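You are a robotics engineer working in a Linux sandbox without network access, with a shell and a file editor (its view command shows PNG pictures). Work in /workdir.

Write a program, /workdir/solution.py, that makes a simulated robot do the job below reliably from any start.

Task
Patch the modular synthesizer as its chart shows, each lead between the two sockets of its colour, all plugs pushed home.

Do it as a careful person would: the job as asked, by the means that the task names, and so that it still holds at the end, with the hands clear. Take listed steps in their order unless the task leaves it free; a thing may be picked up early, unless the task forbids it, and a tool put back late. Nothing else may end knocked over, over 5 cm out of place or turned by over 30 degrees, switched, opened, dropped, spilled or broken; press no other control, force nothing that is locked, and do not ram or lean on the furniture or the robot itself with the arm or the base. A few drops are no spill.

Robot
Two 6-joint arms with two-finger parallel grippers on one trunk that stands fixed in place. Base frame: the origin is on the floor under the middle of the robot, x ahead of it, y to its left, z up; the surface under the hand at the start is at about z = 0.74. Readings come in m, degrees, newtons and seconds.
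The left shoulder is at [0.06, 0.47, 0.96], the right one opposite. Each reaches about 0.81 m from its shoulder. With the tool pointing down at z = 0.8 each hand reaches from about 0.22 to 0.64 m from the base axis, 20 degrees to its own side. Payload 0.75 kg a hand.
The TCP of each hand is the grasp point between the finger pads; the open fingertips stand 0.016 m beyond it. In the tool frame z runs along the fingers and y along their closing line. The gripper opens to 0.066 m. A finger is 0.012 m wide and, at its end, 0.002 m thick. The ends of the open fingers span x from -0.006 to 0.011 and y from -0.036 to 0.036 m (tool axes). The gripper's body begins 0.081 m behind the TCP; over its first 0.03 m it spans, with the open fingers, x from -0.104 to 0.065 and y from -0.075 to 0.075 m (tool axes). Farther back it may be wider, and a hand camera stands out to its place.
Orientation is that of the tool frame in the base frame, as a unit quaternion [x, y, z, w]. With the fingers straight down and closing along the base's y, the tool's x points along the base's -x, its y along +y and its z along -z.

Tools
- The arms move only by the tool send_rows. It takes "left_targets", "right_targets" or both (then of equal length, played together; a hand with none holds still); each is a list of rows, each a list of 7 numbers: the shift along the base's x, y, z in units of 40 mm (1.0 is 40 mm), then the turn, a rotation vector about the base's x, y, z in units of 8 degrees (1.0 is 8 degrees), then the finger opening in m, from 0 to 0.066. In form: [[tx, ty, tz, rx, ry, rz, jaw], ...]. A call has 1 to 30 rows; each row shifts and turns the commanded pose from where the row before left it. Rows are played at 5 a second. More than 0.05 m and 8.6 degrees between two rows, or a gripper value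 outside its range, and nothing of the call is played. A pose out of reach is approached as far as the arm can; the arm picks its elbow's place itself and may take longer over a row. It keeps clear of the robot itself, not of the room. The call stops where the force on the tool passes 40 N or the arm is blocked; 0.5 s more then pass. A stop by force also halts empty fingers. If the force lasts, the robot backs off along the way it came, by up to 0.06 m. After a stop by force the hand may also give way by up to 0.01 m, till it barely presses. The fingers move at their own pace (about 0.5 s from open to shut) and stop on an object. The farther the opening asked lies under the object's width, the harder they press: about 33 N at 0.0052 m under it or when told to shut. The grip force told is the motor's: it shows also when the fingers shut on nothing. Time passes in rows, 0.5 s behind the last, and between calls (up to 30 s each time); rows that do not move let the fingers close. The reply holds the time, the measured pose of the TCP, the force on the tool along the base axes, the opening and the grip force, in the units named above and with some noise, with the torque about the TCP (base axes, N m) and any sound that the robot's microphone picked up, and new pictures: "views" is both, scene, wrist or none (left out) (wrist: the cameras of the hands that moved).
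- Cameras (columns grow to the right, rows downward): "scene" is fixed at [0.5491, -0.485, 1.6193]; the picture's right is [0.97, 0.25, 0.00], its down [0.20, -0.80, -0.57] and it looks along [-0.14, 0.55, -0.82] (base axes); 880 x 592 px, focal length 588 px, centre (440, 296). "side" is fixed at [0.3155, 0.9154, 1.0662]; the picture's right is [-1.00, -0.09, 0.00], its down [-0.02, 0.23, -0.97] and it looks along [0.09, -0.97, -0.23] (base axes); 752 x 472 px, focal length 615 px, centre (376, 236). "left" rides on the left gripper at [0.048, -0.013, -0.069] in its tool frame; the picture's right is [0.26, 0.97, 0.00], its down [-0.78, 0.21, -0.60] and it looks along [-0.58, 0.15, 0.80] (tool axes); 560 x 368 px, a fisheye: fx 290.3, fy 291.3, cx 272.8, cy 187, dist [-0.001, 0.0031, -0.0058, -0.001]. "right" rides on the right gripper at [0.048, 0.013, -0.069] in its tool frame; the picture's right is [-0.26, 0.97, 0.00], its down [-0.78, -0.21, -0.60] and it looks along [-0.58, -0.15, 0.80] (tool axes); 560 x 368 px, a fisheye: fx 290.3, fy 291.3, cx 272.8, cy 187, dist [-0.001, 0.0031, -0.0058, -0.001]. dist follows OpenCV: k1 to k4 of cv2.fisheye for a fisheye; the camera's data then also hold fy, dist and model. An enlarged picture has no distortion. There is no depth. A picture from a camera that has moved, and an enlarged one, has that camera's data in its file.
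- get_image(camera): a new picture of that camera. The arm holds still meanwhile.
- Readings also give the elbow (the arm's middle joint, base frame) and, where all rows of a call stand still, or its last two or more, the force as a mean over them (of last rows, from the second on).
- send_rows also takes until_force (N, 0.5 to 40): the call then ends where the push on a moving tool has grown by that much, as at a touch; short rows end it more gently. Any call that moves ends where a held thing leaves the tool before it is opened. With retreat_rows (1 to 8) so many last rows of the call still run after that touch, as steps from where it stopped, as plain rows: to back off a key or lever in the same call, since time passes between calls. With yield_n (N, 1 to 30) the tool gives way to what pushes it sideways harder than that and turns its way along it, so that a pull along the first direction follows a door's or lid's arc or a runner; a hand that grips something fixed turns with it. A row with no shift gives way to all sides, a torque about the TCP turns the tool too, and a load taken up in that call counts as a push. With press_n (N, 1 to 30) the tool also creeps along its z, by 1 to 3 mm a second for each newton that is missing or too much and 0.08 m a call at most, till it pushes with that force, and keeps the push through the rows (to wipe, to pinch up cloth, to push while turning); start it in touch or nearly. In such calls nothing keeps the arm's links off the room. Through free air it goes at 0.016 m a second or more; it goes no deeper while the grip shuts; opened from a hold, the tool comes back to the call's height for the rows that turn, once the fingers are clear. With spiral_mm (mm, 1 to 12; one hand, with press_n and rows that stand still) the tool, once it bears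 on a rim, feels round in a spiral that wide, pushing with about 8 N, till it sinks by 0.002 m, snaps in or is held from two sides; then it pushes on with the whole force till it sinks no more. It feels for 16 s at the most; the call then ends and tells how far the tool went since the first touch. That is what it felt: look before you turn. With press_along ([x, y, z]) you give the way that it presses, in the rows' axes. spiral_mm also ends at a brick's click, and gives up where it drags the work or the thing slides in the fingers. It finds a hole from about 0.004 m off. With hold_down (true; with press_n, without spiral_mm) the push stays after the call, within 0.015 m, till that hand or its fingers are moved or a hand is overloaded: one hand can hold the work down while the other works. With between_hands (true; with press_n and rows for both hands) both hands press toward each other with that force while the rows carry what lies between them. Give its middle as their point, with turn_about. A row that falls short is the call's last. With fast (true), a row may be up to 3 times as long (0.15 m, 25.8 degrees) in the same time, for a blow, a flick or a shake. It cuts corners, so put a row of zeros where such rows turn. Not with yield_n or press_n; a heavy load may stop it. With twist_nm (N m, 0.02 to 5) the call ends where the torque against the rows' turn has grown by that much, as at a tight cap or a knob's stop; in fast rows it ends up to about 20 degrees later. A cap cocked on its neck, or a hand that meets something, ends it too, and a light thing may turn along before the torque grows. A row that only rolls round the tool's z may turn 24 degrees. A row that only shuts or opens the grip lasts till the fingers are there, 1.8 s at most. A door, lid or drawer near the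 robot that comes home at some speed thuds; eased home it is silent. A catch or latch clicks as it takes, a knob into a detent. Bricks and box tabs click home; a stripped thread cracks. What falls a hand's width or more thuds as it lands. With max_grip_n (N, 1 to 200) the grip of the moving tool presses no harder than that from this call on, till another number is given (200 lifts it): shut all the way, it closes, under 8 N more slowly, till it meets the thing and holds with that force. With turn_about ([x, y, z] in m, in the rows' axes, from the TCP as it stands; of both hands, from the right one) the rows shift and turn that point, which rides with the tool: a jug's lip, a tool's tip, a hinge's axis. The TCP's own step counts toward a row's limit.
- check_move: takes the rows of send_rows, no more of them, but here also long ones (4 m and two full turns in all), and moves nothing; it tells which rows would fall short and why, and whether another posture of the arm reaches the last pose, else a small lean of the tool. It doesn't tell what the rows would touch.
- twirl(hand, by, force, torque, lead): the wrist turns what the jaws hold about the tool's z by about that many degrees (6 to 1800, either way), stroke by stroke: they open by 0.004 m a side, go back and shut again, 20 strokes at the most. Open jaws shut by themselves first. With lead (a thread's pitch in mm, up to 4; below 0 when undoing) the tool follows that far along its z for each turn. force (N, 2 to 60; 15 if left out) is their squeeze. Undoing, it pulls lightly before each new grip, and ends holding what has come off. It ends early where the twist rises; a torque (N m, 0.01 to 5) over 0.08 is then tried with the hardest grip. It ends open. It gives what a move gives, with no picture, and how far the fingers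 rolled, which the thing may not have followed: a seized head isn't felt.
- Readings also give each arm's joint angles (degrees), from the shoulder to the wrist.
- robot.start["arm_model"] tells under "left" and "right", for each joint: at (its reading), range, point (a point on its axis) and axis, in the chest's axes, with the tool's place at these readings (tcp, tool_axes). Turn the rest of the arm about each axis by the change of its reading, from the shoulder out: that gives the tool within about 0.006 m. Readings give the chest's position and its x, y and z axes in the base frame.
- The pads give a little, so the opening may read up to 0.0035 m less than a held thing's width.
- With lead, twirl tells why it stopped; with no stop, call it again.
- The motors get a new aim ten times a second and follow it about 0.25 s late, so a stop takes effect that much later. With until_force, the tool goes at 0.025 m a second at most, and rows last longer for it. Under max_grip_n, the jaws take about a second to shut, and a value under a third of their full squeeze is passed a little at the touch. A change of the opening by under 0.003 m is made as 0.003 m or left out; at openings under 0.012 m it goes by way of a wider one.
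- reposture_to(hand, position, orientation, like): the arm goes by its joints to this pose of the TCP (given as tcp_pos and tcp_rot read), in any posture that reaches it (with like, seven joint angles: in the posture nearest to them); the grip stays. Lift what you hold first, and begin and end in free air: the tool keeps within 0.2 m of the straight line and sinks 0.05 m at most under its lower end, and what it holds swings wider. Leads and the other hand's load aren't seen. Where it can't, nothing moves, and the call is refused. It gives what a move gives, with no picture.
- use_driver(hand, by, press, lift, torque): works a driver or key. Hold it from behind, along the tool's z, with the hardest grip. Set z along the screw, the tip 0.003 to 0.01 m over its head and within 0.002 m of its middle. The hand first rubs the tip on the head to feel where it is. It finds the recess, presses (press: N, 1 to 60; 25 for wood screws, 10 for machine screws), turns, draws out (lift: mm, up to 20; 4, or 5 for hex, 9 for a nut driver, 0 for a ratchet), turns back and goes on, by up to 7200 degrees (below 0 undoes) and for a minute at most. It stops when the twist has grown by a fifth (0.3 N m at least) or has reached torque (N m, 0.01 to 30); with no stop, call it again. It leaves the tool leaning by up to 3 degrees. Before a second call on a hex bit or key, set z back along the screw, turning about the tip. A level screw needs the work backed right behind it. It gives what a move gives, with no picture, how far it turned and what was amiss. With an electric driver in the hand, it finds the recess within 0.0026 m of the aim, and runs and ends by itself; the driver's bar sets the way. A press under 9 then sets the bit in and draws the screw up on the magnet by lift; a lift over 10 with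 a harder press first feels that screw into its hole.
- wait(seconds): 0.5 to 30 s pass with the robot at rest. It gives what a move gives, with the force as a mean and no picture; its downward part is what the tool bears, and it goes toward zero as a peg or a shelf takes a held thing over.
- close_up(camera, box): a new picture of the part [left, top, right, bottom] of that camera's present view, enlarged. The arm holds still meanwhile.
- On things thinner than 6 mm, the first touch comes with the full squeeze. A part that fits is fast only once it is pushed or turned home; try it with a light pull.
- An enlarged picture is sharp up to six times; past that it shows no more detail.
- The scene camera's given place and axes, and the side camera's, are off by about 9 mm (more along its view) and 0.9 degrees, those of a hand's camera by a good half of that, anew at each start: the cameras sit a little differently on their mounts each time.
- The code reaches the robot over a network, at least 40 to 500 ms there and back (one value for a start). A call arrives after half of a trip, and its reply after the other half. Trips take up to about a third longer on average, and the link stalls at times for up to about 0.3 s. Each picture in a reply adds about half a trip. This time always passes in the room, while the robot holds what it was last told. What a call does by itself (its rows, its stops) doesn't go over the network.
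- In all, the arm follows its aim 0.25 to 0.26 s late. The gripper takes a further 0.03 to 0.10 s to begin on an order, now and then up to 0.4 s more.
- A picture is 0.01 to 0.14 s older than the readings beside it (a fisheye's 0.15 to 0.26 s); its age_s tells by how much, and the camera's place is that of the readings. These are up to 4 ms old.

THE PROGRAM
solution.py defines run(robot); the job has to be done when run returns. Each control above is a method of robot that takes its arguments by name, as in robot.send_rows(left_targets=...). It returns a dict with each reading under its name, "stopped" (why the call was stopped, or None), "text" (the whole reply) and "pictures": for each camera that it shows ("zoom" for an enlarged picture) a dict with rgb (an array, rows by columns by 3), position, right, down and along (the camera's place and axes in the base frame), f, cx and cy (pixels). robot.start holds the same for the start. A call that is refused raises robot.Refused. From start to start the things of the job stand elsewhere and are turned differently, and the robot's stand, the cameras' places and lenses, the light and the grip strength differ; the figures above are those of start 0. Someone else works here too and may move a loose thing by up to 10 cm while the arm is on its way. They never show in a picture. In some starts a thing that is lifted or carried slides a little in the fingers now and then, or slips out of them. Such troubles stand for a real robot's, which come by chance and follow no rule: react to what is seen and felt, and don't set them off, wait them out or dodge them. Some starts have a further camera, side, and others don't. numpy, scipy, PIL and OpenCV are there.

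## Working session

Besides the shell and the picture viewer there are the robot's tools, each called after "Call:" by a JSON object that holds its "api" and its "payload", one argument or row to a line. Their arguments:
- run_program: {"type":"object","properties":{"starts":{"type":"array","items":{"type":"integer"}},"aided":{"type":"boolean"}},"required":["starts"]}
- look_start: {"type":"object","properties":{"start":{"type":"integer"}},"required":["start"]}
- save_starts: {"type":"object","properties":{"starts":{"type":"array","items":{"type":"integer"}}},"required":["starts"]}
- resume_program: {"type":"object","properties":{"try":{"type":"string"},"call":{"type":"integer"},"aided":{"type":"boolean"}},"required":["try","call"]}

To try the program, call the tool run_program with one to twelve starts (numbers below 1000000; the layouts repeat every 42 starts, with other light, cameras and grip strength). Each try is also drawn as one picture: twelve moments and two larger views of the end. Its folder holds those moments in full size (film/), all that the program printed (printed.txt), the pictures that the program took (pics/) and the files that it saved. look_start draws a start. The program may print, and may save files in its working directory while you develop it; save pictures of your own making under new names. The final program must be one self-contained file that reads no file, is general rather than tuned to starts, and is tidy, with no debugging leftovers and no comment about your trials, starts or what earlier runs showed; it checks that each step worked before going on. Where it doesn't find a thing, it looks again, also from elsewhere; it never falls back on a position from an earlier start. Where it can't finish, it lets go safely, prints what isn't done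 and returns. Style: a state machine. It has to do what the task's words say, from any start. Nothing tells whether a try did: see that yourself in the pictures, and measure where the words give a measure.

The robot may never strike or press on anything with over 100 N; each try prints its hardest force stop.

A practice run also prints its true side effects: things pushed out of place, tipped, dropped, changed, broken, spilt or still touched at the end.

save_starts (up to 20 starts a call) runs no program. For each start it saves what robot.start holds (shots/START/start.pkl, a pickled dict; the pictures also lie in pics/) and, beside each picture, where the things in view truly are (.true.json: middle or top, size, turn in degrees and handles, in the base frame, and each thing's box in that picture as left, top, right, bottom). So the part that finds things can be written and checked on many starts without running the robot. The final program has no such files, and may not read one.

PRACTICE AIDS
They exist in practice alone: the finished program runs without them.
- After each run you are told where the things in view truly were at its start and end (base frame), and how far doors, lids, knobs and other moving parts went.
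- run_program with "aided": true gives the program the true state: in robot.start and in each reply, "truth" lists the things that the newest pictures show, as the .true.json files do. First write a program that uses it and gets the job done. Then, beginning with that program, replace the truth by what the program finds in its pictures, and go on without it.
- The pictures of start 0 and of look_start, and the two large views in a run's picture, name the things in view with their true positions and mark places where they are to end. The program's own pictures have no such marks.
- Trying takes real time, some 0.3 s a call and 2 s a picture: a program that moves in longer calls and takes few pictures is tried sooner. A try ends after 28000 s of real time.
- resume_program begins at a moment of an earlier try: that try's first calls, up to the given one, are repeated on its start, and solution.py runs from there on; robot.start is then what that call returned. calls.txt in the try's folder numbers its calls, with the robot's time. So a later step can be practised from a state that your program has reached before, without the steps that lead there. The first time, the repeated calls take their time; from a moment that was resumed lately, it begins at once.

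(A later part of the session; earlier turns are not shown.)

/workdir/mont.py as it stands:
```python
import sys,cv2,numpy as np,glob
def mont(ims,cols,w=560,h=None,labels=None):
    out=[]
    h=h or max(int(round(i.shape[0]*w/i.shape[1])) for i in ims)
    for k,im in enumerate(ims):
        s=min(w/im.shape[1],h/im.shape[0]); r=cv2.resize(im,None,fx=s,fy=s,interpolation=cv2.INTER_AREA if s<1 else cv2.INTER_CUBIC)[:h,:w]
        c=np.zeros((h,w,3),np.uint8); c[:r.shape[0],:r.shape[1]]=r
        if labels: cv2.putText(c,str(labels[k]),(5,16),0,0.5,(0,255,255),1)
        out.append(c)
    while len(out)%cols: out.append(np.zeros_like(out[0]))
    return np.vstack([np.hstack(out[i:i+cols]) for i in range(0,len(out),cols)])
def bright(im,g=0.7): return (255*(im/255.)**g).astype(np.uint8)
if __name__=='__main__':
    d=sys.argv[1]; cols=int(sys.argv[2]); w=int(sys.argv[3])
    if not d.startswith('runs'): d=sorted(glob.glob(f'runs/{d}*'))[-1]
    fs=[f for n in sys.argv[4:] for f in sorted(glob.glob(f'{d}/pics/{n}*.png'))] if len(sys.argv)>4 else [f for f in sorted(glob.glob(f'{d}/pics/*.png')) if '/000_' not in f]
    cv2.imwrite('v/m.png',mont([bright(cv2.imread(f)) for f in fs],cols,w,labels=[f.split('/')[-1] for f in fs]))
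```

```bash
cd /workdir && cat src/h_room.py src/i_plans.py
```

```text
CORD_LENGTH = 0.27
PLUG_BACK = BARREL_LENGTH + CONE_LENGTH
FINGER_SPHERES = 12
CHANCE = np.random.default_rng(1)


def hand_spheres(name, opening):
    """The gripper as spheres (x, y, z, radius) in the tool frame, the fingers first."""
    spheres = []
    for back, side in itertools.product((0.004, 0.012, 0.022, 0.036, 0.054, 0.075), (1, -1)):
        radius = 0.0045 + 0.22 * back
        spheres.append((FINGER_X, side * (opening / 2 + 0.2 * back), FINGER_TIP - back, radius))
    spheres += [(0, y, -0.1, 0.026) for y in np.linspace(-0.054, 0.054, 5)]
    spheres += [(0, 0, z, 0.038) for z in (-0.135, -0.17, -0.2)]
    spheres += [(-0.087, 0, -0.117, 0.03), (-0.05, 0, -0.125, 0.022), (0.05, -0.013 * SIDE[name], -0.074, 0.019)]
    return np.array(spheres)


def body(hand, q, opening=None):
    """Gripper, forearm and held plug at these joint angles, as sphere centres in the base frame and radii."""
    elbow, wrist, pose = hand.arm.links(q)
    spheres = hand_spheres(hand.name, hand.width if opening is None else opening)
    centres = spheres[:, :3] @ np.swapaxes(pose.R, -1, -2) + pose.p[..., None, :]
    forearm = elbow[..., None, :] + np.linspace(0, 0.8, 5)[:, None] * (wrist - elbow)[..., None, :]
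    return np.concatenate([centres, forearm], -2), np.r_[spheres[:, 3], np.full(5, 0.042)]


def without_fingers(spheres):
    return spheres[0][..., FINGER_SPHERES:, :], spheres[1][FINGER_SPHERES:]


def beads(start, end, count, radius):
    """A row of spheres between two points."""
    return start[..., None, :] + np.linspace(0, 1, count)[:, None] * (end - start)[..., None, :], np.full(count, radius)


def hanging_spot(plug):
    """About where the front of the other plug's barrel hangs when only this one is held."""
    return plug.ahead(-PLUG_BACK - 0.02).p - (CORD_LENGTH + PLUG_BACK - 0.025 + 0.02 * plug.z[..., 2:]) * UP


def gap_between(a, b):
    """The least distance between two sets of spheres."""
    squares = (a[0] ** 2).sum(-1)[..., :, None] + (b[0] ** 2).sum(-1)[..., None, :] - 2 * a[0] @ np.swapaxes(b[0], -1, -2)
    return (np.sqrt(over(squares)) - a[1][:, None] - b[1]).min((-1, -2))


def lack(gap, wanted):
    """Millimetres by which a gap falls short."""
    return 1000 * over(wanted - gap)


class Room:
    """What the hands keep clear of, as boxes."""

    def __init__(self):
        self.panel = None
        self.chart = None
        self.seated = {}

    def blocks(self, cords):
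        """Boxes as (frame, low corner, high corner); with `cords`, the space that patched leads take up too."""
        base = Pose(np.zeros(3), np.eye(3))
        blocks = [(base, (-1, -2, 0), (2, 2, TABLE_Z)), (base, (-1, -2, 0), (0.175, 2, 0.835))]
        if self.panel:
            blocks += [(self.panel, (-0.085, -0.152, -0.1), (0.147, 0.152, 0.003)),
                       (self.panel, (0.08, -0.13, 0), (0.112, 0.13, 0.03))]
            blocks += [(self.panel, SOCKETS[socket] - (0.006, 0.006, 0), SOCKETS[socket] + (0.006, 0.006, 0.042))
                       for socket in self.seated]
            if cords and len(self.seated) > 1:
                spots = np.array([SOCKETS[socket] for socket in self.seated])
                blocks.append((self.panel, spots.min(0) - (0.03, 0.03, 0), spots.max(0) + (0.03, 0.03, 0.1)))
        if self.chart:
            blocks.append(self.chart)
        return blocks

    def gap(self, spheres, cords=True):
        """The least distance from a set of spheres to the room."""
        gaps = []
        for frame, low, high in self.blocks(cords):
            inside = frame.local(spheres[0])
            beyond = np.maximum(low - inside, inside - high)
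            gaps.append((length(over(beyond)) - over(-beyond.max(-1)) - spheres[1]).min(-1))
        return np.min(gaps, axis=0)


def minimise(cost, low, high, count=600, rounds=6, start=None):
    """Search a box of parameters; cost(rows) gives each row's faults and its dislike. Returns the best row and its faults."""
    low, high = np.array(low, float), np.array(high, float)
    rows = CHANCE.uniform(low, high, (2 * count, len(low)))
    if start is not None:
        rows[0] = start
    for step in range(rounds + 1):
        faults, dislike = cost(rows)
        order = np.argsort(faults + dislike)[:count // 20]
        if step == rounds:
            return rows[order[0]], float(faults[order[0]]), float(dislike[order[0]])
        parents = np.repeat(rows[order], 19, axis=0)
        rows = np.vstack([rows[order], parents + CHANCE.normal(size=parents.shape) * (high - low) * 0.1 * 0.6 ** step])
        rows = np.clip(rows, low, high)


class Planner:
    """Finds routes that keep the arms off the room and each other, and the lead slack and free."""

    def __init__(self, hands, room):
        self.hands, self.room = hands, room
        self.anchor = None

    def faults(self, postures, moving, margin=0.025, plugs_clear=None):
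        """Millimetres of missing clearance for arrays of postures of both hands."""
        bodies = {hand: body(hand, q) for hand, q in postures.items()}
        faults = lack(gap_between(*bodies.values()), margin + 0.005)
        for hand in moving:
            faults = faults + lack(self.room.gap(bodies[hand]), margin)
        plugs = {hand: hand.arm.forward(q) @ hand.held for hand, q in postures.items() if hand.hold}
        for hand, plug in plugs.items():
            shape = beads(plug.ahead(PIN_LENGTH).p, plug.ahead(-PLUG_BACK).p, 3, 0.007)
            other = next(bodies[other] for other in bodies if other is not hand)
            faults = faults + lack(gap_between(shape, other), 0.015)
            if hand in (plugs_clear or moving):
                faults = faults + lack(self.room.gap(shape), 0.012)
        ends = list(plugs.values()) + ([self.anchor] if self.anchor else [])
        if len(ends) == 2:
            a, b = (end.ahead(-PLUG_BACK - 0.03).p for end in ends)
            faults = faults + lack(CORD_LENGTH - 0.06 - length(a - b), 0)
            cord = beads(*np.broadcast_arrays(a, b), 8, 0.002)
        elif plugs:
            cord = beads(ends[0].ahead(-PLUG_BACK - 0.03).p, hanging_spot(ends[0]) - PIN_LENGTH * UP, 10, 0.01)
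            faults = faults + 0.5 * lack(self.room.gap(cord), 0.01)
        else:
            return faults
        for hand, spheres in bodies.items():
            faults = faults + 0.5 * lack(gap_between(cord, without_fingers(spheres) if hand.hold else spheres), 0 if hand.hold else 0.02)
        return faults

    def routes(self, goals):
        """Joint routes for the hands that have goals: curves bent away from whatever is in the way."""
        t = np.linspace(0, 1, 21)[:, None]
        bends = np.c_[t * (1 - t) ** 2, t ** 2 * (1 - t)] * 6.75

        def curves(rows):
            pulls = rows.reshape(len(rows), len(goals), 2, 6)
            return {hand: hand.q + t * (goal - hand.q) + bends @ pulls[:, k] for k, (hand, goal) in enumerate(goals.items())}

        def cost(rows):
            moving = curves(rows)
            faults = self.faults({hand: moving.get(hand, hand.q) for hand in self.hands}, goals)
            faults = faults + sum(hand.arm.strain(q, margin=8) for hand, q in moving.items())
            excused = np.maximum(faults[:, :1] * (1 - t.T) ** 3, faults[:, -1:] * t.T ** 3)
            return over(faults - excused).max(1) + over(faults - excused).mean(1), 4 * length(rows)

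        best = np.zeros(12 * len(goals))
        faults = cost(best[None])[0][0]
        for span in (0.25, 0.5):
            if faults > 3:
                limit = np.tile(vec(1, 1, 1, 1.5, 1.5, 1.5) * span, 2 * len(goals))
                best, faults, _ = minimise(cost, -limit, limit, count=120, rounds=7, start=best)
        return {hand: curve[0] for hand, curve in curves(best[None]).items()}, faults
HOVER = 0.075


def pin_grip(lean, depth=0.009):
    """A plug held by its pin, in the tool frame; `lean` is the angle of its axis from the tool's z toward x."""
    return Pose(vec(FINGER_X, 0, FINGER_TIP - depth), rot_y(np.radians(lean))).ahead(-0.018)


def barrel_grip(lean):
    """A plug held by its barrel, the pin standing out beyond the fingers."""
    return Pose(vec(FINGER_X, 0, 0.005), rot_y(np.radians(lean))).ahead(0.02)


def effort(hand, q):
    """Dislike of a posture for its distance from the present one and from a relaxed wrist."""
    return length(q - hand.q) + 0.7 * length(q[..., 3:] - (0, 1.1, 0))


def tool_axes(heading, tilt, roll):
    return tool(heading, tilt) @ rot_z(np.radians(roll))


def bearing(hand, point):
    return heading_of(point - hand.arm.shoulder)


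def plan_pick(room, hand, plug):
    """The tool's pose for taking a lying plug by its pin, with the plan's faults and dislike."""
    heading = heading_of(plug.z)

    def goals(rows):
        way, lean, cant = np.where(rows[..., 0] < 0, -1, 1), rows[..., 1], rows[..., 2]
        frame = Pose(plug.p, tool(heading, 90) @ rot_z(np.radians(cant + 90 * (1 + way))))
        return frame @ pin_grip(way * (90 - lean), 0.006).inverse()

    def cost(rows):
        goal, faults = goals(rows), 0
        for back in (0.055, 0):
            q = hand.arm.posture(goal.ahead(-back))
            faults = faults + hand.arm.strain(q, 12) + lack(room.gap(without_fingers(body(hand, q, 0.024)), False), 0.012)
        return faults, 0.3 * effort(hand, q) + (rows[:, 2] / 8) ** 2 + ((rows[:, 1] - 5) / 15) ** 2

    best, faults, dislike = minimise(cost, (-1, -15, -25), (1, 30, 25), count=200)
    return goals(best), faults, dislike


def plan_handover(planner, giver, taker, lean):
    """Poses of both tools at which the taker can grip the barrel of the plug that the giver holds by its pin."""
    grip, room, anchor = barrel_grip(lean), planner.room, planner.anchor

    def goals(rows):
        frames = [Pose(rows[..., :3], tool_axes(rows[..., 3], rows[..., 4], rows[..., k])) for k in (5, 6)]
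        return frames[0] @ giver.held.inverse(), frames[1] @ grip.inverse(), frames[1]

    def cost(rows):
        give, take, plug = goals(rows)
        q = {giver: giver.arm.posture(give), taker: taker.arm.posture(take)}
        giving, taking = body(giver, q[giver]), body(taker, q[taker], 0.028)
        faults = sum(hand.arm.strain(q[hand]) + hand.arm.strain(hand.arm.posture(pose.ahead(-0.055)), 8)
                     for hand, pose in ((giver, give), (taker, take)))
        faults += lack(room.gap(giving), 0.02) + lack(room.gap(taking), 0.02)
        faults += lack(gap_between(without_fingers(giving), taking), 0.02) + lack(gap_between(giving, without_fingers(taking)), 0.02)
        view = beads((take @ taker.mount).p, plug.ahead(-BARREL_LENGTH / 2).p, 6, 0.004)
        faults += lack(gap_between(view, giving), 0.006)
        dislike = effort(giver, q[giver]) + 0.5 * effort(taker, q[taker]) + 0.25 * lack(gap_between(giving, taking), 0.006)
        droop = plug.R[:, 2, 0]
        if anchor:
            reach = anchor.ahead(-PLUG_BACK - 0.03).p - plug.ahead(-PLUG_BACK - 0.03).p
            faults += lack(0.17 - length(reach), 0) + 40 * over(0.6 + (unit(reach) * plug.R[..., 0]).sum(-1)) + 40 * over(-droop)
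            dislike += 20 * over(0.13 - length(reach))
        else:
            spot = hanging_spot(plug)
            faults += 40 * over(0.3 - droop) + 0.5 * lack(room.gap(beads(spot - PIN_LENGTH * UP, spot + 0.2 * UP, 5, 0.02)), 0.02)
            dislike += 0.03 * lack(spot[:, 2], 0.87)
        return faults, dislike

    low, high = ((anchor.p - (0.2, 0.2, -0.08), anchor.p + (0.1, 0.2, 0.22)) if anchor else ((0.22, -0.3, 1.08), (0.5, 0.3, 1.25)))
    best, faults, _ = minimise(cost, (*low, -200, 0, -200, -200), (*high, 200, 110, 200, 200), count=1000, rounds=8)
    return *goals(best)[:2], faults


def plan_catch(planner, holder, catcher):
    """Where the holder lets the loose plug hang, and the catcher's pose at that plug's pin."""
    room = planner.room

    def goals(rows):
        hold = Pose(holder.pose.p + rows[..., :3], turn(rows[..., 3:6]) @ holder.pose.R)
        hanging = Pose(hanging_spot(hold @ holder.held), tool(rows[..., 6], 0))
        return hold, hanging @ pin_grip(rows[..., 7]).inverse(), hanging

    def cost(rows):
        hold, catch, hanging = goals(rows)
        q = holder.arm.posture(hold)
        holding = body(holder, q)
        faults = holder.arm.strain(q, 12) + lack(room.gap(holding), 0.03)
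        faults += lack(room.gap(beads(hanging.ahead(PIN_LENGTH).p, hanging.ahead(-0.2).p, 5, 0.02)), 0.03)
        if holder.hold == "barrel":
            faults += 40 * over(0.15 - (hold @ holder.held).R[:, 2, 0])
        for back in (0.1, -0.025, 0):
            q_catch = catcher.arm.posture(catch.ahead(-back))
            catching = body(catcher, q_catch, 0.03)
            faults += catcher.arm.strain(q_catch) + lack(room.gap(catching), 0.03) + lack(gap_between(holding, catching), 0.03)
        return faults, 3 * length(q - holder.q) + 0.7 * effort(catcher, q_catch) + ((rows[:, 7] - 72) / 15) ** 2

    toward = bearing(catcher, holder.pose.p)
    span = vec(0.3, 0.45, 0.35, 1, 1, 1)
    for part in (0, 1):
        best, faults, _ = minimise(cost, (*-span * part, toward - 100, 58), (*span * part, toward + 100, 90), rounds=3 + 5 * part)
        if faults < 3:
            break
    return *goals(best), faults


def over_socket(room, socket, heading, height):
    """A plug upright over a socket, the front of its barrel at that height."""
    return Pose(room.panel.world(SOCKETS[socket]) + height * UP, tool(heading, 0))


def insertion_faults(room, hand, held, socket, heading):
    """Faults of putting a plug into a socket with the tool at that heading, and the posture when it is home."""
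    faults = 0
    for height in (HOVER, 0):
        q = hand.arm.posture(over_socket(room, socket, heading, height) @ held.inverse())
        faults = faults + hand.arm.strain(q, 12)
    return faults + lack(room.gap(without_fingers(body(hand, q, 0.014)), False), 0.006), q


def plan_insertion(planner, hand, helper, socket):
    """The heading for the inserting tool and, where the helper holds the lead's other plug, its place meanwhile."""
    room, spot = planner.room, planner.room.panel.world(SOCKETS[socket])

    def waiting(rows):
        return Pose(spot + rows[..., 1:4], tool_axes(rows[..., 4], rows[..., 5], rows[..., 6]))

    def cost(rows):
        faults, q = insertion_faults(room, hand, hand.held, socket, rows[:, 0])
        dislike = 0.5 * length(q[:, 3:] - (0, 1.1, 0))
        far_end = planner.anchor
        if helper.hold:
            wait = waiting(rows)
            q_wait, far_end = helper.arm.posture(wait), wait @ helper.held
            faults = faults + helper.arm.strain(q_wait)
            for height in (HOVER, 0):
                q = hand.arm.posture(over_socket(room, socket, rows[:, 0], height) @ hand.held.inverse())
                faults = faults + planner.faults({hand: q, helper: q_wait}, [helper], margin=0.03, plugs_clear=[helper])
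            dislike = dislike + 0.7 * effort(helper, q_wait)
        toward = unit((far_end.ahead(-PLUG_BACK).p - spot)[..., :2])
        behind = -(toward[..., 0] * np.cos(np.radians(rows[:, 0])) + toward[..., 1] * np.sin(np.radians(rows[:, 0])))
        return faults, dislike + 6 * over(behind + 0.3)

    ahead, aside = bearing(hand, spot), bearing(helper, spot)
    best, faults, _ = minimise(cost, (ahead - 110, -0.27, -0.27, 0.06, aside - 80, -10, -70),
                               (ahead + 110, 0.15, 0.27, 0.26, aside + 80, 85, 70), rounds=7)
    return best[0], waiting(best), faults
```

```bash
cd /workdir && cat src/j_job.py devlog.py ov.py dbg.py dev.py
```

```text
class Job:
    def __init__(self, robot):
        self.rig = Rig(robot)
        self.hands = list(self.rig.hands.values())
        self.room = Room()
        self.planner = Planner(self.hands, self.room)
        self.colour = None

    def other(self, hand):
        return self.rig.hands[OTHER[hand.name]]

    def travel(self, goals, speed=1.0):
        """Bring one or both tools to their poses by a clear route."""
        routes, faults = self.planner.routes({hand: hand.arm.posture(pose) for hand, pose in goals.items()})
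        if faults > 15:
            raise Setback(f"no clear route {faults}")
        if self.rig.follow(routes, speed):
            raise Setback("a hand was stopped on its way")

    def rest_pose(self, hand):
        return Pose((0.33, 0.33 * SIDE[hand.name], 1.02), tool(0, 5))

    def calibrate_cameras(self):
        self.travel({hand: self.rest_pose(hand) for hand in self.hands})
        for hand in self.hands:
            views = []
            for opening in (OPEN, 0.03):
                self.rig.grip(hand, opening)
                self.rig.wait(0.5)
                views.append((self.rig.picture(hand, (110, 40, 450, 340)), hand.pose, hand.width))
            hand.lens_shift, merit = camera_offset(views)
            hand.gains = white_balance(views[0][0].rgb)
            self.rig.grip(hand, OPEN)

    def view_pose(self, hand, target, distance, turned=0, tilt=10, roll=0):
        """A reachable pose, tilted further if need be, from which the hand's camera sees the target beyond its fingertips."""
        for tilt in range(tilt, 60, 5):
            axes = tool_axes(bearing(hand, target) + turned, tilt, roll)
            pose = Pose(target - axes @ (distance * unit(vec(-0.2, 0, 1)) + hand.mount.p), axes)
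            if hand.arm.strain(hand.arm.posture(pose), 10) == 0:
                return pose
        return None

    def survey(self):
        target, views = vec(0.43, -0.04, PANEL_Z), []
        for hand in self.hands[::-1]:
            for turned, tilt, roll in ((0, 15, 0), (-45, 20, 20), (45, 20, -20), (0, 40, 0)):
                pose = self.view_pose(hand, target, 0.25, turned, tilt, roll)
                if pose:
                    self.travel({hand: pose})
                    panel, count = find_rings(self.rig.picture(hand, (60, 0, 500, 260)))
                    if count >= 9 and not views:
                        target = panel.p
                    if count >= 14:
                        views.append((hand, hand.q - hand.offsets, hand.pose.inverse() @ panel))
                        self.room.panel = solve_offsets(views, self.hands)
                        target = self.room.panel.p
            self.travel({hand: self.rest_pose(hand)})
        print("survey", [view[0].name for view in views], self.room.panel.p, [np.degrees(h.offsets).round(1) for h in self.hands])

    def sight(self, hand, point, radius):
        return Sight(self.rig.look(hand, point, radius), hand, self.colour)

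    def see(self, hand, guess, reach, depth=0.02, swing=20):
        plug = self.sight(hand, guess.ahead(-BARREL_LENGTH / 2).p, reach + 0.035).find(guess, reach, depth, swing)
        if plug is None:
            raise Setback(f"the {self.colour} plug is not where it was expected")
        return plug

    def take(self, hand, plug, goal, hold, stops, reach):
        """Close in on a plug, look by look, and grip it as the goal pose would."""
        grip = goal.inverse() @ plug
        for back in (*stops, 0, 0, 0):
            self.rig.go(hand, goal.ahead(-back))
            plug = self.see(hand, plug, reach, max(reach, 0.012))
            axes = turn_onto(goal.R @ grip.z, plug.z) @ goal.R
            goal, reach = Pose(plug.p - axes @ grip.p, axes), max(reach / 2, 0.01)
            print("  take", back, (goal.local(hand.pose.p) * 1e3).round(1), round(hand.pose.gap(goal)[1], 1))
            if back == 0 and np.all(np.abs(goal.local(hand.pose.p)) < (0.002, 0.003, 0.002)):
                break
        seen = hand.pose.inverse() @ plug
        self.rig.grip(hand, 0, rows=2)
        low, high = (0.003, 0.0075) if hold == "pin" else (0.0105, 0.0145)
        print("  width", hand.width)
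        if not low < hand.width < high:
            raise Setback(f"the {hand.name} hand missed the {hold}")
        hand.hold, hand.held = hold, plug_pose(seen.p * (1, 0, 1), seen.z * (1, 0, 1), (0, 1, 0))

    def inspect(self, hand, sight=None):
        """Measure how the held plug sits in the fingers."""
        sight = sight or self.sight(hand, hand.plug.ahead(-0.01).p, 0.04)
        plug, share = sight.refine(hand.plug, vec(0.002, 0.0007, 0.003, 0.03, 0.08))
        held = hand.pose.inverse() @ plug
        print("  held", hand.name, (held.p * 1e3).round(1), np.degrees(np.arctan2(held.z[:2], held.z[2])).round(1), round(share, 2), round(sight.match(plug), 2))
        hand.held = plug_pose(held.p, held.z, (0, 1, 0))

    def let_go(self, hand, back=0.055):
        self.rig.grip(hand, 0.026)
        hand.hold = None
        self.rig.go(hand, hand.pose.ahead(-back))

    def pick(self, hand):
        side = SIDE[hand.name]
        target = self.room.panel.world(vec(0.02, 0.26 * side, TABLE_Z - PANEL_Z))
        self.rig.grip(hand, OPEN)
        self.travel({hand: self.view_pose(hand, target, 0.28, -90 * side - bearing(hand, target), 0)})
        plugs = Sight(self.rig.picture(hand, (40, 0, 520, 300)), hand, self.colour).lying(TABLE_Z + BARREL_RADIUS)
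        print("lying", [(plug.p.round(3), round(heading_of(plug.z))) for plug in plugs])
        plans = [(*plan_pick(self.room, hand, plug), plug) for plug in plugs[:2]]
        goal, faults, dislike, plug = min(plans, key=lambda plan: plan[1] + plan[2])
        print("pick", round(faults, 1), round(dislike, 1), np.degrees(hand.arm.posture(goal)).round())
        hand.jaw = 0.024
        self.travel({hand: goal.ahead(-0.055)})
        self.take(hand, plug, goal, "pin", (0.055, 0.018), 0.016)
        self.rig.go(hand, hand.pose.shifted(0.06 * UP))
        self.inspect(hand)
        self.rig.go(hand, hand.pose.shifted(0.2 * UP))

    def hand_over(self, giver, taker, lean):
        give, take, faults = plan_handover(self.planner, giver, taker, lean)
        print("handover", round(faults, 1), (give @ giver.held).p.round(2), (give @ giver.held).z.round(2),
              np.degrees(giver.arm.posture(give)).round(), np.degrees(taker.arm.posture(take)).round())
        taker.jaw = 0.028
        self.travel({giver: give, taker: take.ahead(-0.055)}, 0.8)
        self.inspect(giver)
        self.peek("before handover")
        self.take(taker, giver.plug, take.shifted(giver.plug.p - (take @ barrel_grip(lean)).p), "barrel", (0.055, 0.02), 0.016)
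        self.let_go(giver)
        self.inspect(taker)
        self.peek("after handover")

    def catch(self, holder, catcher):
        hold, goal, plug, faults = plan_catch(self.planner, holder, catcher)
        print("catch", round(faults, 1), (hold.p - holder.pose.p).round(2), plug.p.round(3), np.degrees(catcher.arm.posture(goal)).round())
        catcher.jaw = 0.04
        self.travel({catcher: goal.ahead(-0.1)} | ({holder: hold} if hold.gap(holder.pose)[0] > 0.005 else {}), 0.8)
        self.rig.wait(2)
        seen = self.see(catcher, plug, 0.06, 0.05, 30)
        print("  hanging off by", ((seen.p - plug.p) * 1e3).round(), seen.z.round(2))
        spin = turn_onto(plug.z, seen.z)
        goal = Pose(seen.p + spin @ (goal.p - plug.p), spin @ goal.R)
        catcher.jaw = 0.03
        self.take(catcher, seen, goal, "pin", (0.04,), 0.025)
        self.inspect(catcher)
        self.peek("caught")

    def insert(self, hand, socket):
        helper = self.other(hand)
        heading, waiting, faults = plan_insertion(self.planner, hand, helper, socket)
        print("insert", round(faults, 1), round(heading), (waiting.p - self.room.panel.world(SOCKETS[socket])).round(2), np.degrees(helper.arm.posture(waiting)).round())
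        goals = {hand: over_socket(self.room, socket, heading, HOVER) @ hand.held.inverse()}
        if helper.hold:
            goals[helper] = waiting
        self.travel(goals, 0.8)
        self.peek("hover")
        spot = self.room.panel.world(SOCKETS[socket])
        for height in (0.045, 0.033, 0.033, 0.033):
            self.rig.go(hand, Pose(spot + height * UP, tool(heading, 0)) @ hand.held.inverse())
            sight = self.sight(hand, hand.plug.p, 0.05)
            self.inspect(hand, sight)
            panel, count = fit_rings(sight.camera, self.room.panel, [SOCKETS[socket]], (0.008, 0.003), 1, 0.003)
            spot = panel.world(SOCKETS[socket])
            miss = hand.plug.ahead(PIN_LENGTH).p - spot
            print("  aim", count, ((spot - self.room.panel.world(SOCKETS[socket])) * 1e3).round(1), (miss * 1e3).round(1), hand.plug.z.round(3))
            if height < 0.04 and norm(miss[:2]) < 0.0012:
                break
        for height in (0.022, 0.012, 0.002, -0.006, -0.014):
            stopped = self.rig.go(hand, Pose(spot + height * UP, tool(heading, 0)) @ hand.held.inverse(), speed=0.3)
            print("  down", height, ((hand.plug.p - spot) * 1e3).round(1), hand.force, stopped, self.rig.reply.get("sound"), hand.width)
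            self.inspect(hand)
        print(self.rig.reply["text"][-300:])
        self.rig.go(hand, hand.pose)
        self.rig.grip(hand, 0.026)
        self.sight(hand, hand.plug.p, 0.05)
        self.room.seated[socket] = self.colour
        self.planner.anchor = over_socket(self.room, socket, 0, 0) if helper.hold else None
        hand.hold = None
        self.rig.go(hand, hand.pose.ahead(-0.03).shifted(0.05 * UP))
        self.peek("inserted")
"dev only: logs every plug fit with an overlay"
import dev, os, copy
from dbg import *
LOG=[]; N=[0]; T0=time.time()
def snapshot(s):
    h=s.hand; return dict(cam=copy.copy(s.camera),hand=NS(name=h.name,pose=h.pose,width=h.width,gains=h.gains,hold=h.hold))
_init=Sight.__init__
def init(s,camera,hand,colour):
    _init(s,camera,hand,colour); N[0]+=1; s.n=N[0]; s.depth=0; s.im=bright(camera.rgb[:,:,::-1]).copy(); s.colour=colour
    os.makedirs('ov',exist_ok=True); s.rec=snapshot(s)|dict(colour=colour,calls=[],n=s.n); flush(s)
def flush(s):
    cv2.imwrite(f'ov/{s.n:03d}.jpg',s.im); pickle.dump(s.rec,open(f'ov/{s.n:03d}.pkl','wb'))
Sight.__init__=init
def wrap(name):
    f=getattr(Sight,name)
    def g(s,*a,**k):
        s.depth+=1
        try: r=f(s,*a,**k)
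        finally: s.depth-=1
        if s.depth==0:
            s.rec['calls'].append((name,a,k,r))
            if a and isinstance(a[0],Pose): draw_plug(s.im,s.camera,a[0],(255,120,0))
            for p in (r if isinstance(r,list) else [r[0]] if isinstance(r,tuple) else [r]):
                if isinstance(p,Pose): draw_plug(s.im,s.camera,p)
            cv2.putText(s.im,f'{s.hand.name} {name}',(5,36),0,0.6,(0,255,255),1); flush(s)
        return r
    setattr(Sight,name,g)
for n in('find','refine','lying'): wrap(n)
def peek(s,tag,cams=('scene','side')):
    N[0]+=1; r=s.rig.robot; ims=[]
    for c,box in(('scene',[180,40,740,560]),('side',[130,0,620,440])):
        if c in r.start['pictures'] and c in cams: ims.append(bright(r.close_up(camera=c,box=box)['pictures']['zoom']['rgb'][:,:,::-1],0.6))
    for k,im in enumerate(ims):
        im=im.copy(); cv2.putText(im,tag,(5,36),0,0.6,(0,255,255),1); os.makedirs('pk',exist_ok=True); cv2.imwrite(f'pk/{N[0]:03d}{"ab"[k]}.jpg',im)
Job.peek=peek
import sys,glob,cv2
from mont import mont
# ov.py RUN ov|pk cols width [from to] 
d=sorted(glob.glob(f'runs/{sys.argv[1]}*'))[-1]; fs=sorted(glob.glob(f'{d}/{sys.argv[2]}/*.jpg'))
if len(sys.argv)>5:
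    keep=set()
    for a in sys.argv[5:]:
        lo,_,hi=a.partition('-'); keep|=set(range(int(lo),int(hi or lo)+1))
    fs=[f for f in fs if int(f.split('/')[-1][:3]) in keep]
cv2.imwrite('v/m.png',mont([cv2.imread(f) for f in fs],int(sys.argv[3]),int(sys.argv[4]),labels=[f.split('/')[-1][:-4] for f in fs])); print(len(fs))
from dev import *
from mont import mont,bright
from types import SimpleNamespace as NS
def draw_plug(im,cam,plug,col=(0,255,255),k=1):
    P,N=plug_outline(plug,cam.pose.p)
    for u in cam.project(P): cv2.circle(im,tuple(np.round((u*k+(k-1)/2)*8).astype(int)),9,col,-1,cv2.LINE_AA,3)
    for s in(0,PIN_LENGTH): cv2.drawMarker(im,tuple(np.round(cam.project(plug.world(vec(0,0,s)))*k).astype(int)),col,cv2.MARKER_CROSS,7)
def fake_hand(last,n,shift=np.zeros(3)):
    return NS(name=n,pose=Pose(last[n+'_tcp_pos'],Rotation.from_quat(last[n+'_tcp_rot']).as_matrix()),width=last[n+'_width'],gains=np.ones(3,np.float32))
import sys,pickle,time,glob
for f in sorted(glob.glob('/workdir/src/[a-y]_*.py')): exec(compile(open(f).read(),f,'exec'),globals())
np.set_printoptions(suppress=True,precision=4,linewidth=170)
```

Call:
{"api": "run_program", "payload": {
  "starts": [0]
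}}

```text
start 0: the program crashed; ended at 164 s after 143 calls; force stops 1, the hardest at 49 N; side effects: sy purple b is still touched; picture: runs/011_start0/film.png
truly, at the start (base frame, m): red synthesizer lead middle [0.281, 0.341, 0.743]; red synthesizer plug middle [0.272, 0.24, 0.747], turned 42.0 degrees; red synthesizer plug middle [0.312, 0.244, 0.747], turned 159.0 degrees; yellow synthesizer lead middle [0.265, -0.291, 0.743]; yellow synthesizer plug middle [0.253, -0.19, 0.747], turned 121.0 degrees; yellow synthesizer plug middle [0.293, -0.193, 0.747], turned 51.0 degrees; blue synthesizer lead middle [0.392, 0.373, 0.743]; blue synthesizer plug middle [0.359, 0.276, 0.747], turned 27.0 degrees; blue synthesizer plug middle [0.398, 0.271, 0.747], turned 144.0 degrees; white synthesizer lead middle [0.434, -0.294, 0.743]; white synthesizer plug middle [0.406, -0.196, 0.747], turned 131.0 degrees; white synthesizer plug middle [0.446, -0.193, 0.747], turned 60.0 degrees; purple synthesizer lead middle [0.454, 0.357, 0.743]; purple synthesizer plug middle [0.446, 0.255, 0.747], turned 42.0 degrees; purple synthesizer plug middle [0.486, 0.26, 0.747], turned 159.0 degrees; orange synthesizer lead middle [0.517, -0.295, 0.743]
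truly, at the end (base frame, m): red synthesizer lead middle [0.281, 0.341, 0.743]; red synthesizer plug middle [0.272, 0.24, 0.747], turned 42.0 degrees; red synthesizer plug middle [0.312, 0.244, 0.747], turned 159.0 degrees; yellow synthesizer lead middle [0.265, -0.291, 0.743]; yellow synthesizer plug middle [0.253, -0.19, 0.747], turned 121.0 degrees; yellow synthesizer plug middle [0.293, -0.193, 0.747], turned 51.0 degrees; blue synthesizer lead middle [0.392, 0.373, 0.743]; blue synthesizer plug middle [0.359, 0.276, 0.747], turned 27.0 degrees; blue synthesizer plug middle [0.398, 0.271, 0.747], turned 144.0 degrees; white synthesizer lead middle [0.434, -0.294, 0.743]; white synthesizer plug middle [0.406, -0.196, 0.747], turned 131.0 degrees; white synthesizer plug middle [0.446, -0.193, 0.747], turned 60.0 degrees; purple synthesizer lead middle [0.385, -0.061, 0.893]; purple synthesizer plug middle [0.364, 0.004, 0.824], turned 27.0 degrees; purple synthesizer plug middle [0.344, -0.03, 0.844], turned 57.0 degrees; orange synthesizer lead middle [0.517, -0.295, 0.743]
chest position: [-0.0003, 0.0001, 0.9598]
chest axes: [[1.0, 0.0, 0.0004], [0.0, 1.0, 0.0], [-0.0004, 0.0, 1.0]]
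handover 14.1 [ 0.42 -0.1   0.89] [-0.42  0.15 -0.9 ] [ 50.  48.  61.  42.  42. -34.] [ 36.  27.  84.  27.  59. -12.]
  held left [-13.9   0.    0.8] [58.2  0. ] 0.0 0.0
  take 0.055 [ -3.7   0.1 -57.2] 3.5
  take 0.02 [  2.3   2.2 -21.9] 0.7
  take 0 [ 1.4 -1.3 -3.4] 0.5
  take 0 [ 0.4 -4.  -1.2] 0.9
  take 0 [ 0.2 -3.9 -1.1] 0.4
  width 0.0125
  held right [11.9  0.1 24.2] [26.4  0.4] 0.64 0.51
insert 0.0 57 [-0.1  -0.19  0.26] [ 75.  55. -20.   2.  77.   9.]
  held right [11.8  0.2 24.4] [25.9  1. ] 0.62 0.38
  aim 1 [0.5 0.4 0.5] [-2.   0.3 17.7] [-0.002  0.011 -1.   ]
  held right [11.9  0.2 24.1] [26.5  1.1] 0.6 0.3
  aim 1 [0.9 0.2 0.6] [-0.9 -0.1  6.3] [-0.003 -0.008 -1.   ]
  down 0.022 [ 2.1  3.6 32.2] [-0.5  0.4 13.4] None None 0.0125
  held right [12.9  0.2 23.2] [29.4  0.9] 0.59 0.33
  down 0.012 [ 6.6  9.1 31. ] [ 2.8  5.4 21.5] None None 0.0129
  held right [13.8 -0.1 21.9] [34.2 -0.2] 0.51 0.28
  down 0.002 [11.4 14.2 26.4] [ 3.5  8.9 30.6] None None 0.0125
  held right [13.9  0.2 22.1] [35.6 -0.6] 0.25 0.27
  down -0.006 [ 2.9  2.1 -4.1] [-3.4 -4.8  0.4] stopped in row 6 (right hand): the force on the tool passed its limit at 49 N (the readings are from after the stop); the commanded pose is now the measured one None 0.0086
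  held right [12.   0.2 20.3] [35.9 -0.7] 0.08 0.06
Traceback (most recent call last):
  File "solution.py", line 8, in run
    j.pick(L); j.hand_over(L,R,27); j.catch(R,L); j.insert(R,(2,0)); j.hand_over(L,R,27); j.travel({L:j.rest_pose(L)}); j.insert(R,(3,2))
                                                                                                                        ~~~~~~~~^^^^^^^^^
  File "/workdir/src/j_job.py", line 168, in insert
    stopped = self.rig.go(hand, Pose(spot + height * UP, tool(heading, 0)) @ hand.held.inverse(), speed=0.3)
  File "/workdir/src/c_motion.py", line 139, in go
    stopped = self.follow({hand: straight(hand, goal)}, speed, **options)
                                 ~~~~~~~~^^^^^^^^^^^^
  File "/workdir/src/c_motion.py", line 76, in straight
    raise Setback(f"the {hand.name} hand cannot reach its aim")
dev.Setback: the right hand cannot reach its aim
```

```bash
cd /workdir && cat runs/011_start0/printed.txt | head -70; ls runs/011_start0 runs/011_start0/ov runs/011_start0/pk | head -120; python3 ov.py 011 pk 4 480
```

```text
survey ['right', 'right', 'right', 'right', 'left', 'left', 'left'] [0.4017 0.0184 0.81  ] [array([-0.7,  0.2,  0. ,  0.6, -1.1, -2.3]), array([-0.9, -0. ,  0.7,  0.8, -1.5,  0.2])]
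lying [(array([0.453, 0.252, 0.745]), -81), (array([0.492, 0.258, 0.745]), -83), (array([0.487, 0.293, 0.746]), 99)]
pick 0.0 0.4 [ 30.  38.  94.   5.  45. -55.]
  take 0.055 [  2.7   1.  -54.4] 1.3
  take 0.018 [ -1.1   1.6 -22.4] 0.8
  take 0 [ 0.9 -0.2  0.7] 0.6
  width 0.0047
  held left [20.4  0.3  8.1] [-86.2  -0.2] 0.92 0.91
handover 0.0 [ 0.22 -0.13  1.09] [-0.54 -0.07 -0.84] [ 90.  30.  63. -57.  59. -85.] [54.  1. 81. 17. 93. 18.]
  held left [20.4  0.2  8.1] [-86.4   2.1] 0.92 0.92
  take 0.055 [  4.2   3.3 -57.7] 2.3
  take 0.02 [ -0.5   0.3 -21.4] 0.6
  take 0 [-0.3  0.3 -1.8] 1.0
  width 0.0125
  held right [11.5 -0.1 22. ] [26.2  0.5] 0.68 0.51
catch 0.0 [0. 0. 0.] [ 0.256 -0.129  0.859] [  59.   46.   81.   87.   42. -115.]
  hanging off by [ 42. -16.  -6.] [-0.04 -0.04 -1.  ]
  take 0.04 [  0.9  -1.  -37.2] 1.9
  take 0 [ 1.4 -1.2  7.2] 10.9
  take 0 [3.9 1.  1.8] 4.8
  take 0 [ 1.1  2.6 -3.2] 3.2
  width 0.0047
  held left [-13.9   0.    0.8] [58.2  0. ] 0.0 0.0
insert 0.0 52 [0.06 0.11 0.09] [ 27.  34.  78.  38.  53. -64.]
  held right [12.   0.  21.1] [26.9  0.8] 0.61 0.21
  aim 1 [-1.6 -2.9 -2. ] [-1.4  1.4 19. ] [-0.012 -0.011 -1.   ]
  held right [12.   0.1 20.8] [26.8  1. ] 0.56 0.18
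  aim 1 [ 2.1 -3.6 -0.5] [-3.9 -0.2  3.3] [-0.002  0.003 -1.   ]
  held right [12.   0.1 20.8] [26.7  0.7] 0.58 0.2
  aim 1 [ 2.1 -1.6  0.4] [-2.6 -2.3  2. ] [-0.002 -0.007 -1.   ]
  held right [12.3  0.1 20.5] [27.3  0.7] 0.57 0.16
  aim 1 [ 4.1 -1.7  1.6] [-1.3 -1.3  3.8] [-0.002 -0.009 -1.   ]
  down 0.022 [ 2.5  2.8 31.4] [-1.   0.   9.5] None None 0.0125
  held right [13.   0.1 20. ] [29.9  0.4] 0.59 0.28
  down 0.012 [ 6.   5.5 30.7] [ 6.   8.4 13.7] None None 0.0125
  held right [14.2  0.1 18.1] [35.6 -0.3] 0.6 0.38
  down 0.002 [10.7 10.  28.1] [ 9.1 11.9 21.6] None None 0.0125
  held right [12.9 -0.3 17. ] [41.9 -2.3] 0.41 0.38
  down -0.006 [9.6 2.5 5.6] [ 7.2  8.9 27.3] None None 0.0097
  held right [12.7 -0.  17.1] [41.7 -2. ] 0.03 0.05
  down -0.014 [ 8.8  1.  -0.7] [ 5.5  3.5 36.2] None None 0.0086
  held right [11.9  0.  16.7] [41.6 -2. ] 0.07 0.06
t_gripper_force: 32.7
right_joint angles: [50.0, 42.1, 0.0, 80.9, 11.0, 14.9, -12.9]
right_elbow: [0.2172, -0.2821, 1.143]
right joints allow a turn about the tool's z of: [190.0, -160.0]
chest position: [-0.0003, 0.0001, 0.9598]
chest axes: [[1.0, 0.0, 0.0004], [0.0, 1.0, 0.0], [-0.0004, 0.0, 1.0]]
handover 14.1 [ 0.42 -0.1   0.89] [-0.42  0.15 -0.9 ] [ 50.  48.  61.  42.  42. -34.] [ 36.  27.  84.  27.  59. -12.]
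  held left [-13.9   0.    0.8] [58.2  0. ] 0.0 0.0
  take 0.055 [ -3.7   0.1 -57.2] 3.5
  take 0.02 [  2.3   2.2 -21.9] 0.7
  take 0 [ 1.4 -1.3 -3.4] 0.5
  take 0 [ 0.4 -4.  -1.2] 0.9
  take 0 [ 0.2 -3.9 -1.1] 0.4
  width 0.0125
  held right [11.9  0.1 24.2] [26.4  0.4] 0.64 0.51
insert 0.0 57 [-0.1  -0.19  0.26] [ 75.  55. -20.   2.  77.   9.]
  held right [11.8  0.2 24.4] [25.9  1. ] 0.62 0.38
  aim 1 [0.5 0.4 0.5] [-2.   0.3 17.7] [-0.002  0.011 -1.   ]
  held right [11.9  0.2 24.1] [26.5  1.1] 0.6 0.3
  aim 1 [0.9 0.2 0.6] [-0.9 -0.1  6.3] [-0.003 -0.008 -1.   ]
  down 0.022 [ 2.1  3.6 32.2] [-0.5  0.4 13.4] None None 0.0125
  held right [12.9  0.2 23.2] [29.4  0.9] 0.59 0.33
  down 0.012 [ 6.6  9.1 31. ] [ 2.8  5.4 21.5] None None 0.0129
  held right [13.8 -0.1 21.9] [34.2 -0.2] 0.51 0.28
  down 0.002 [11.4 14.2 26.4] [ 3.5  8.9 30.6] None None 0.0125
  held right [13.9  0.2 22.1] [35.6 -0.6] 0.25 0.27
  down -0.006 [ 2.9  2.1 -4.1] [-3.4 -4.8  0.4] stopped in row 6 (right hand): the force on the tool passed its limit at 49 N (the readings are from after the stop); the commanded pose is now the measured one None 0.0086
  held right [12.   0.2 20.3] [35.9 -0.7] 0.08 0.06
runs/011_start0:
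calls.txt
film
film.png
ov
pics
pk
printed.txt
solution.py

runs/011_start0/ov:
001.jpg
001.pkl
002.jpg
002.pkl
003.jpg
003.pkl
004.jpg
004.pkl
005.jpg
005.pkl
006.jpg
006.pkl
008.jpg
008.pkl
009.jpg
009.pkl
010.jpg
010.pkl
011.jpg
011.pkl
013.jpg
013.pkl
014.jpg
014.pkl
015.jpg
015.pkl
016.jpg
016.pkl
017.jpg
017.pkl
018.jpg
018.pkl
021.jpg
021.pkl
022.jpg
022.pkl
023.jpg
023.pkl
024.jpg
024.pkl
025.jpg
025.pkl
026.jpg
026.pkl
027.jpg
027.pkl
028.jpg
028.pkl
029.jpg
029.pkl
030.jpg
030.pkl
032.jpg
032.pkl
034.jpg
034.pkl
035.jpg
035.pkl
036.jpg
036.pkl
037.jpg
037.pkl
038.jpg
038.pkl
039.jpg
039.pkl
042.jpg
042.pkl
043.jpg
043.pkl
044.jpg
044.pkl
045.jpg
045.pkl
046.jpg
046.pkl
047.jpg
047.pkl

runs/011_start0/pk:
007a.jpg
007b.jpg
012a.jpg
012b.jpg
019a.jpg
019b.jpg
020a.jpg
020b.jpg
031a.jpg
031b.jpg
033a.jpg
033b.jpg
040a.jpg
040b.jpg
041a.jpg
041b.jpg
16
```

View /workdir/v/m.png

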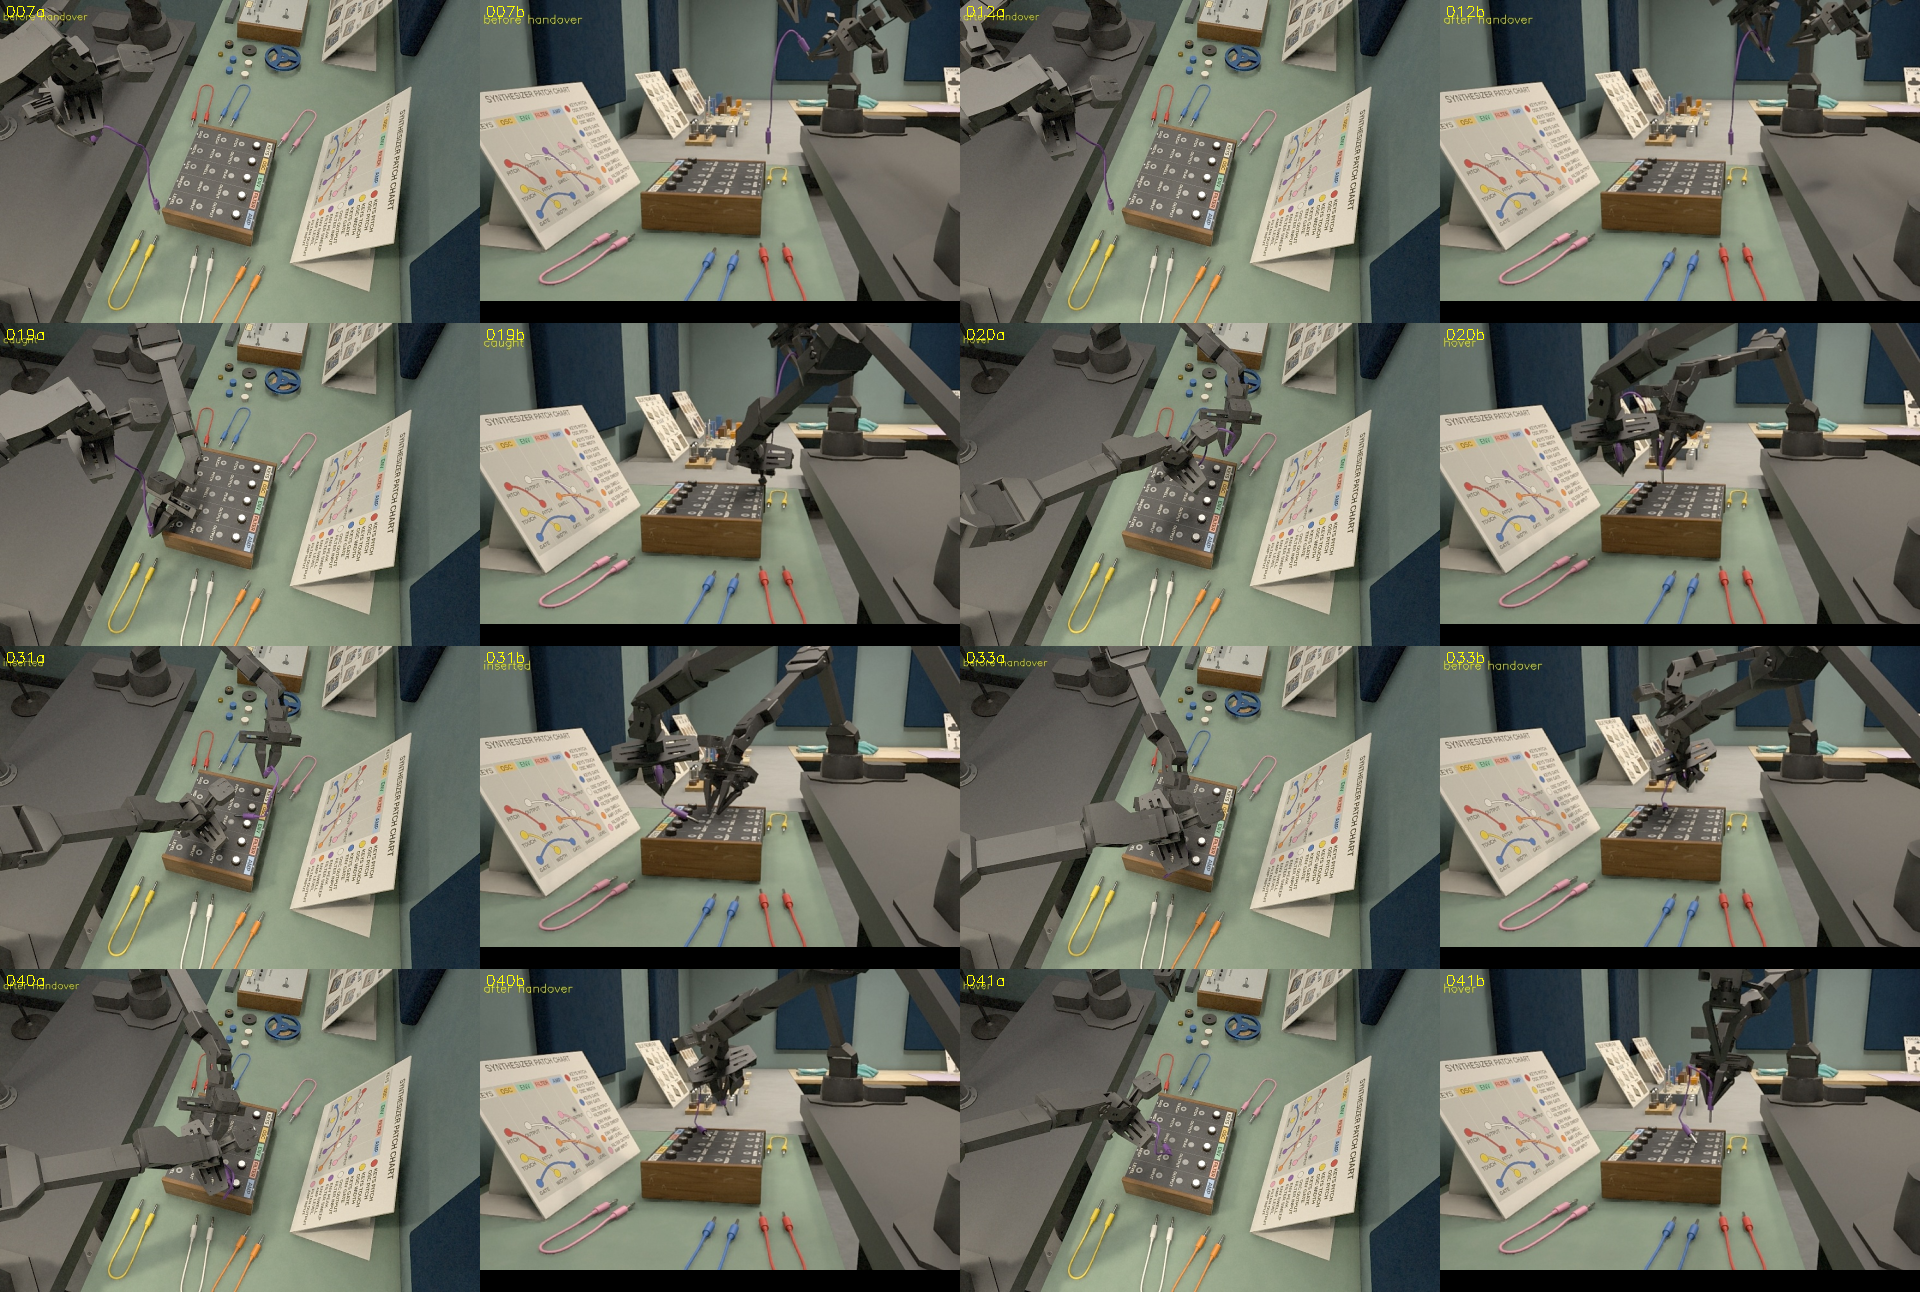

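```bash
cd /workdir && python3 ov.py 011 ov 4 480 21-30 42-47
```

```text
16
```

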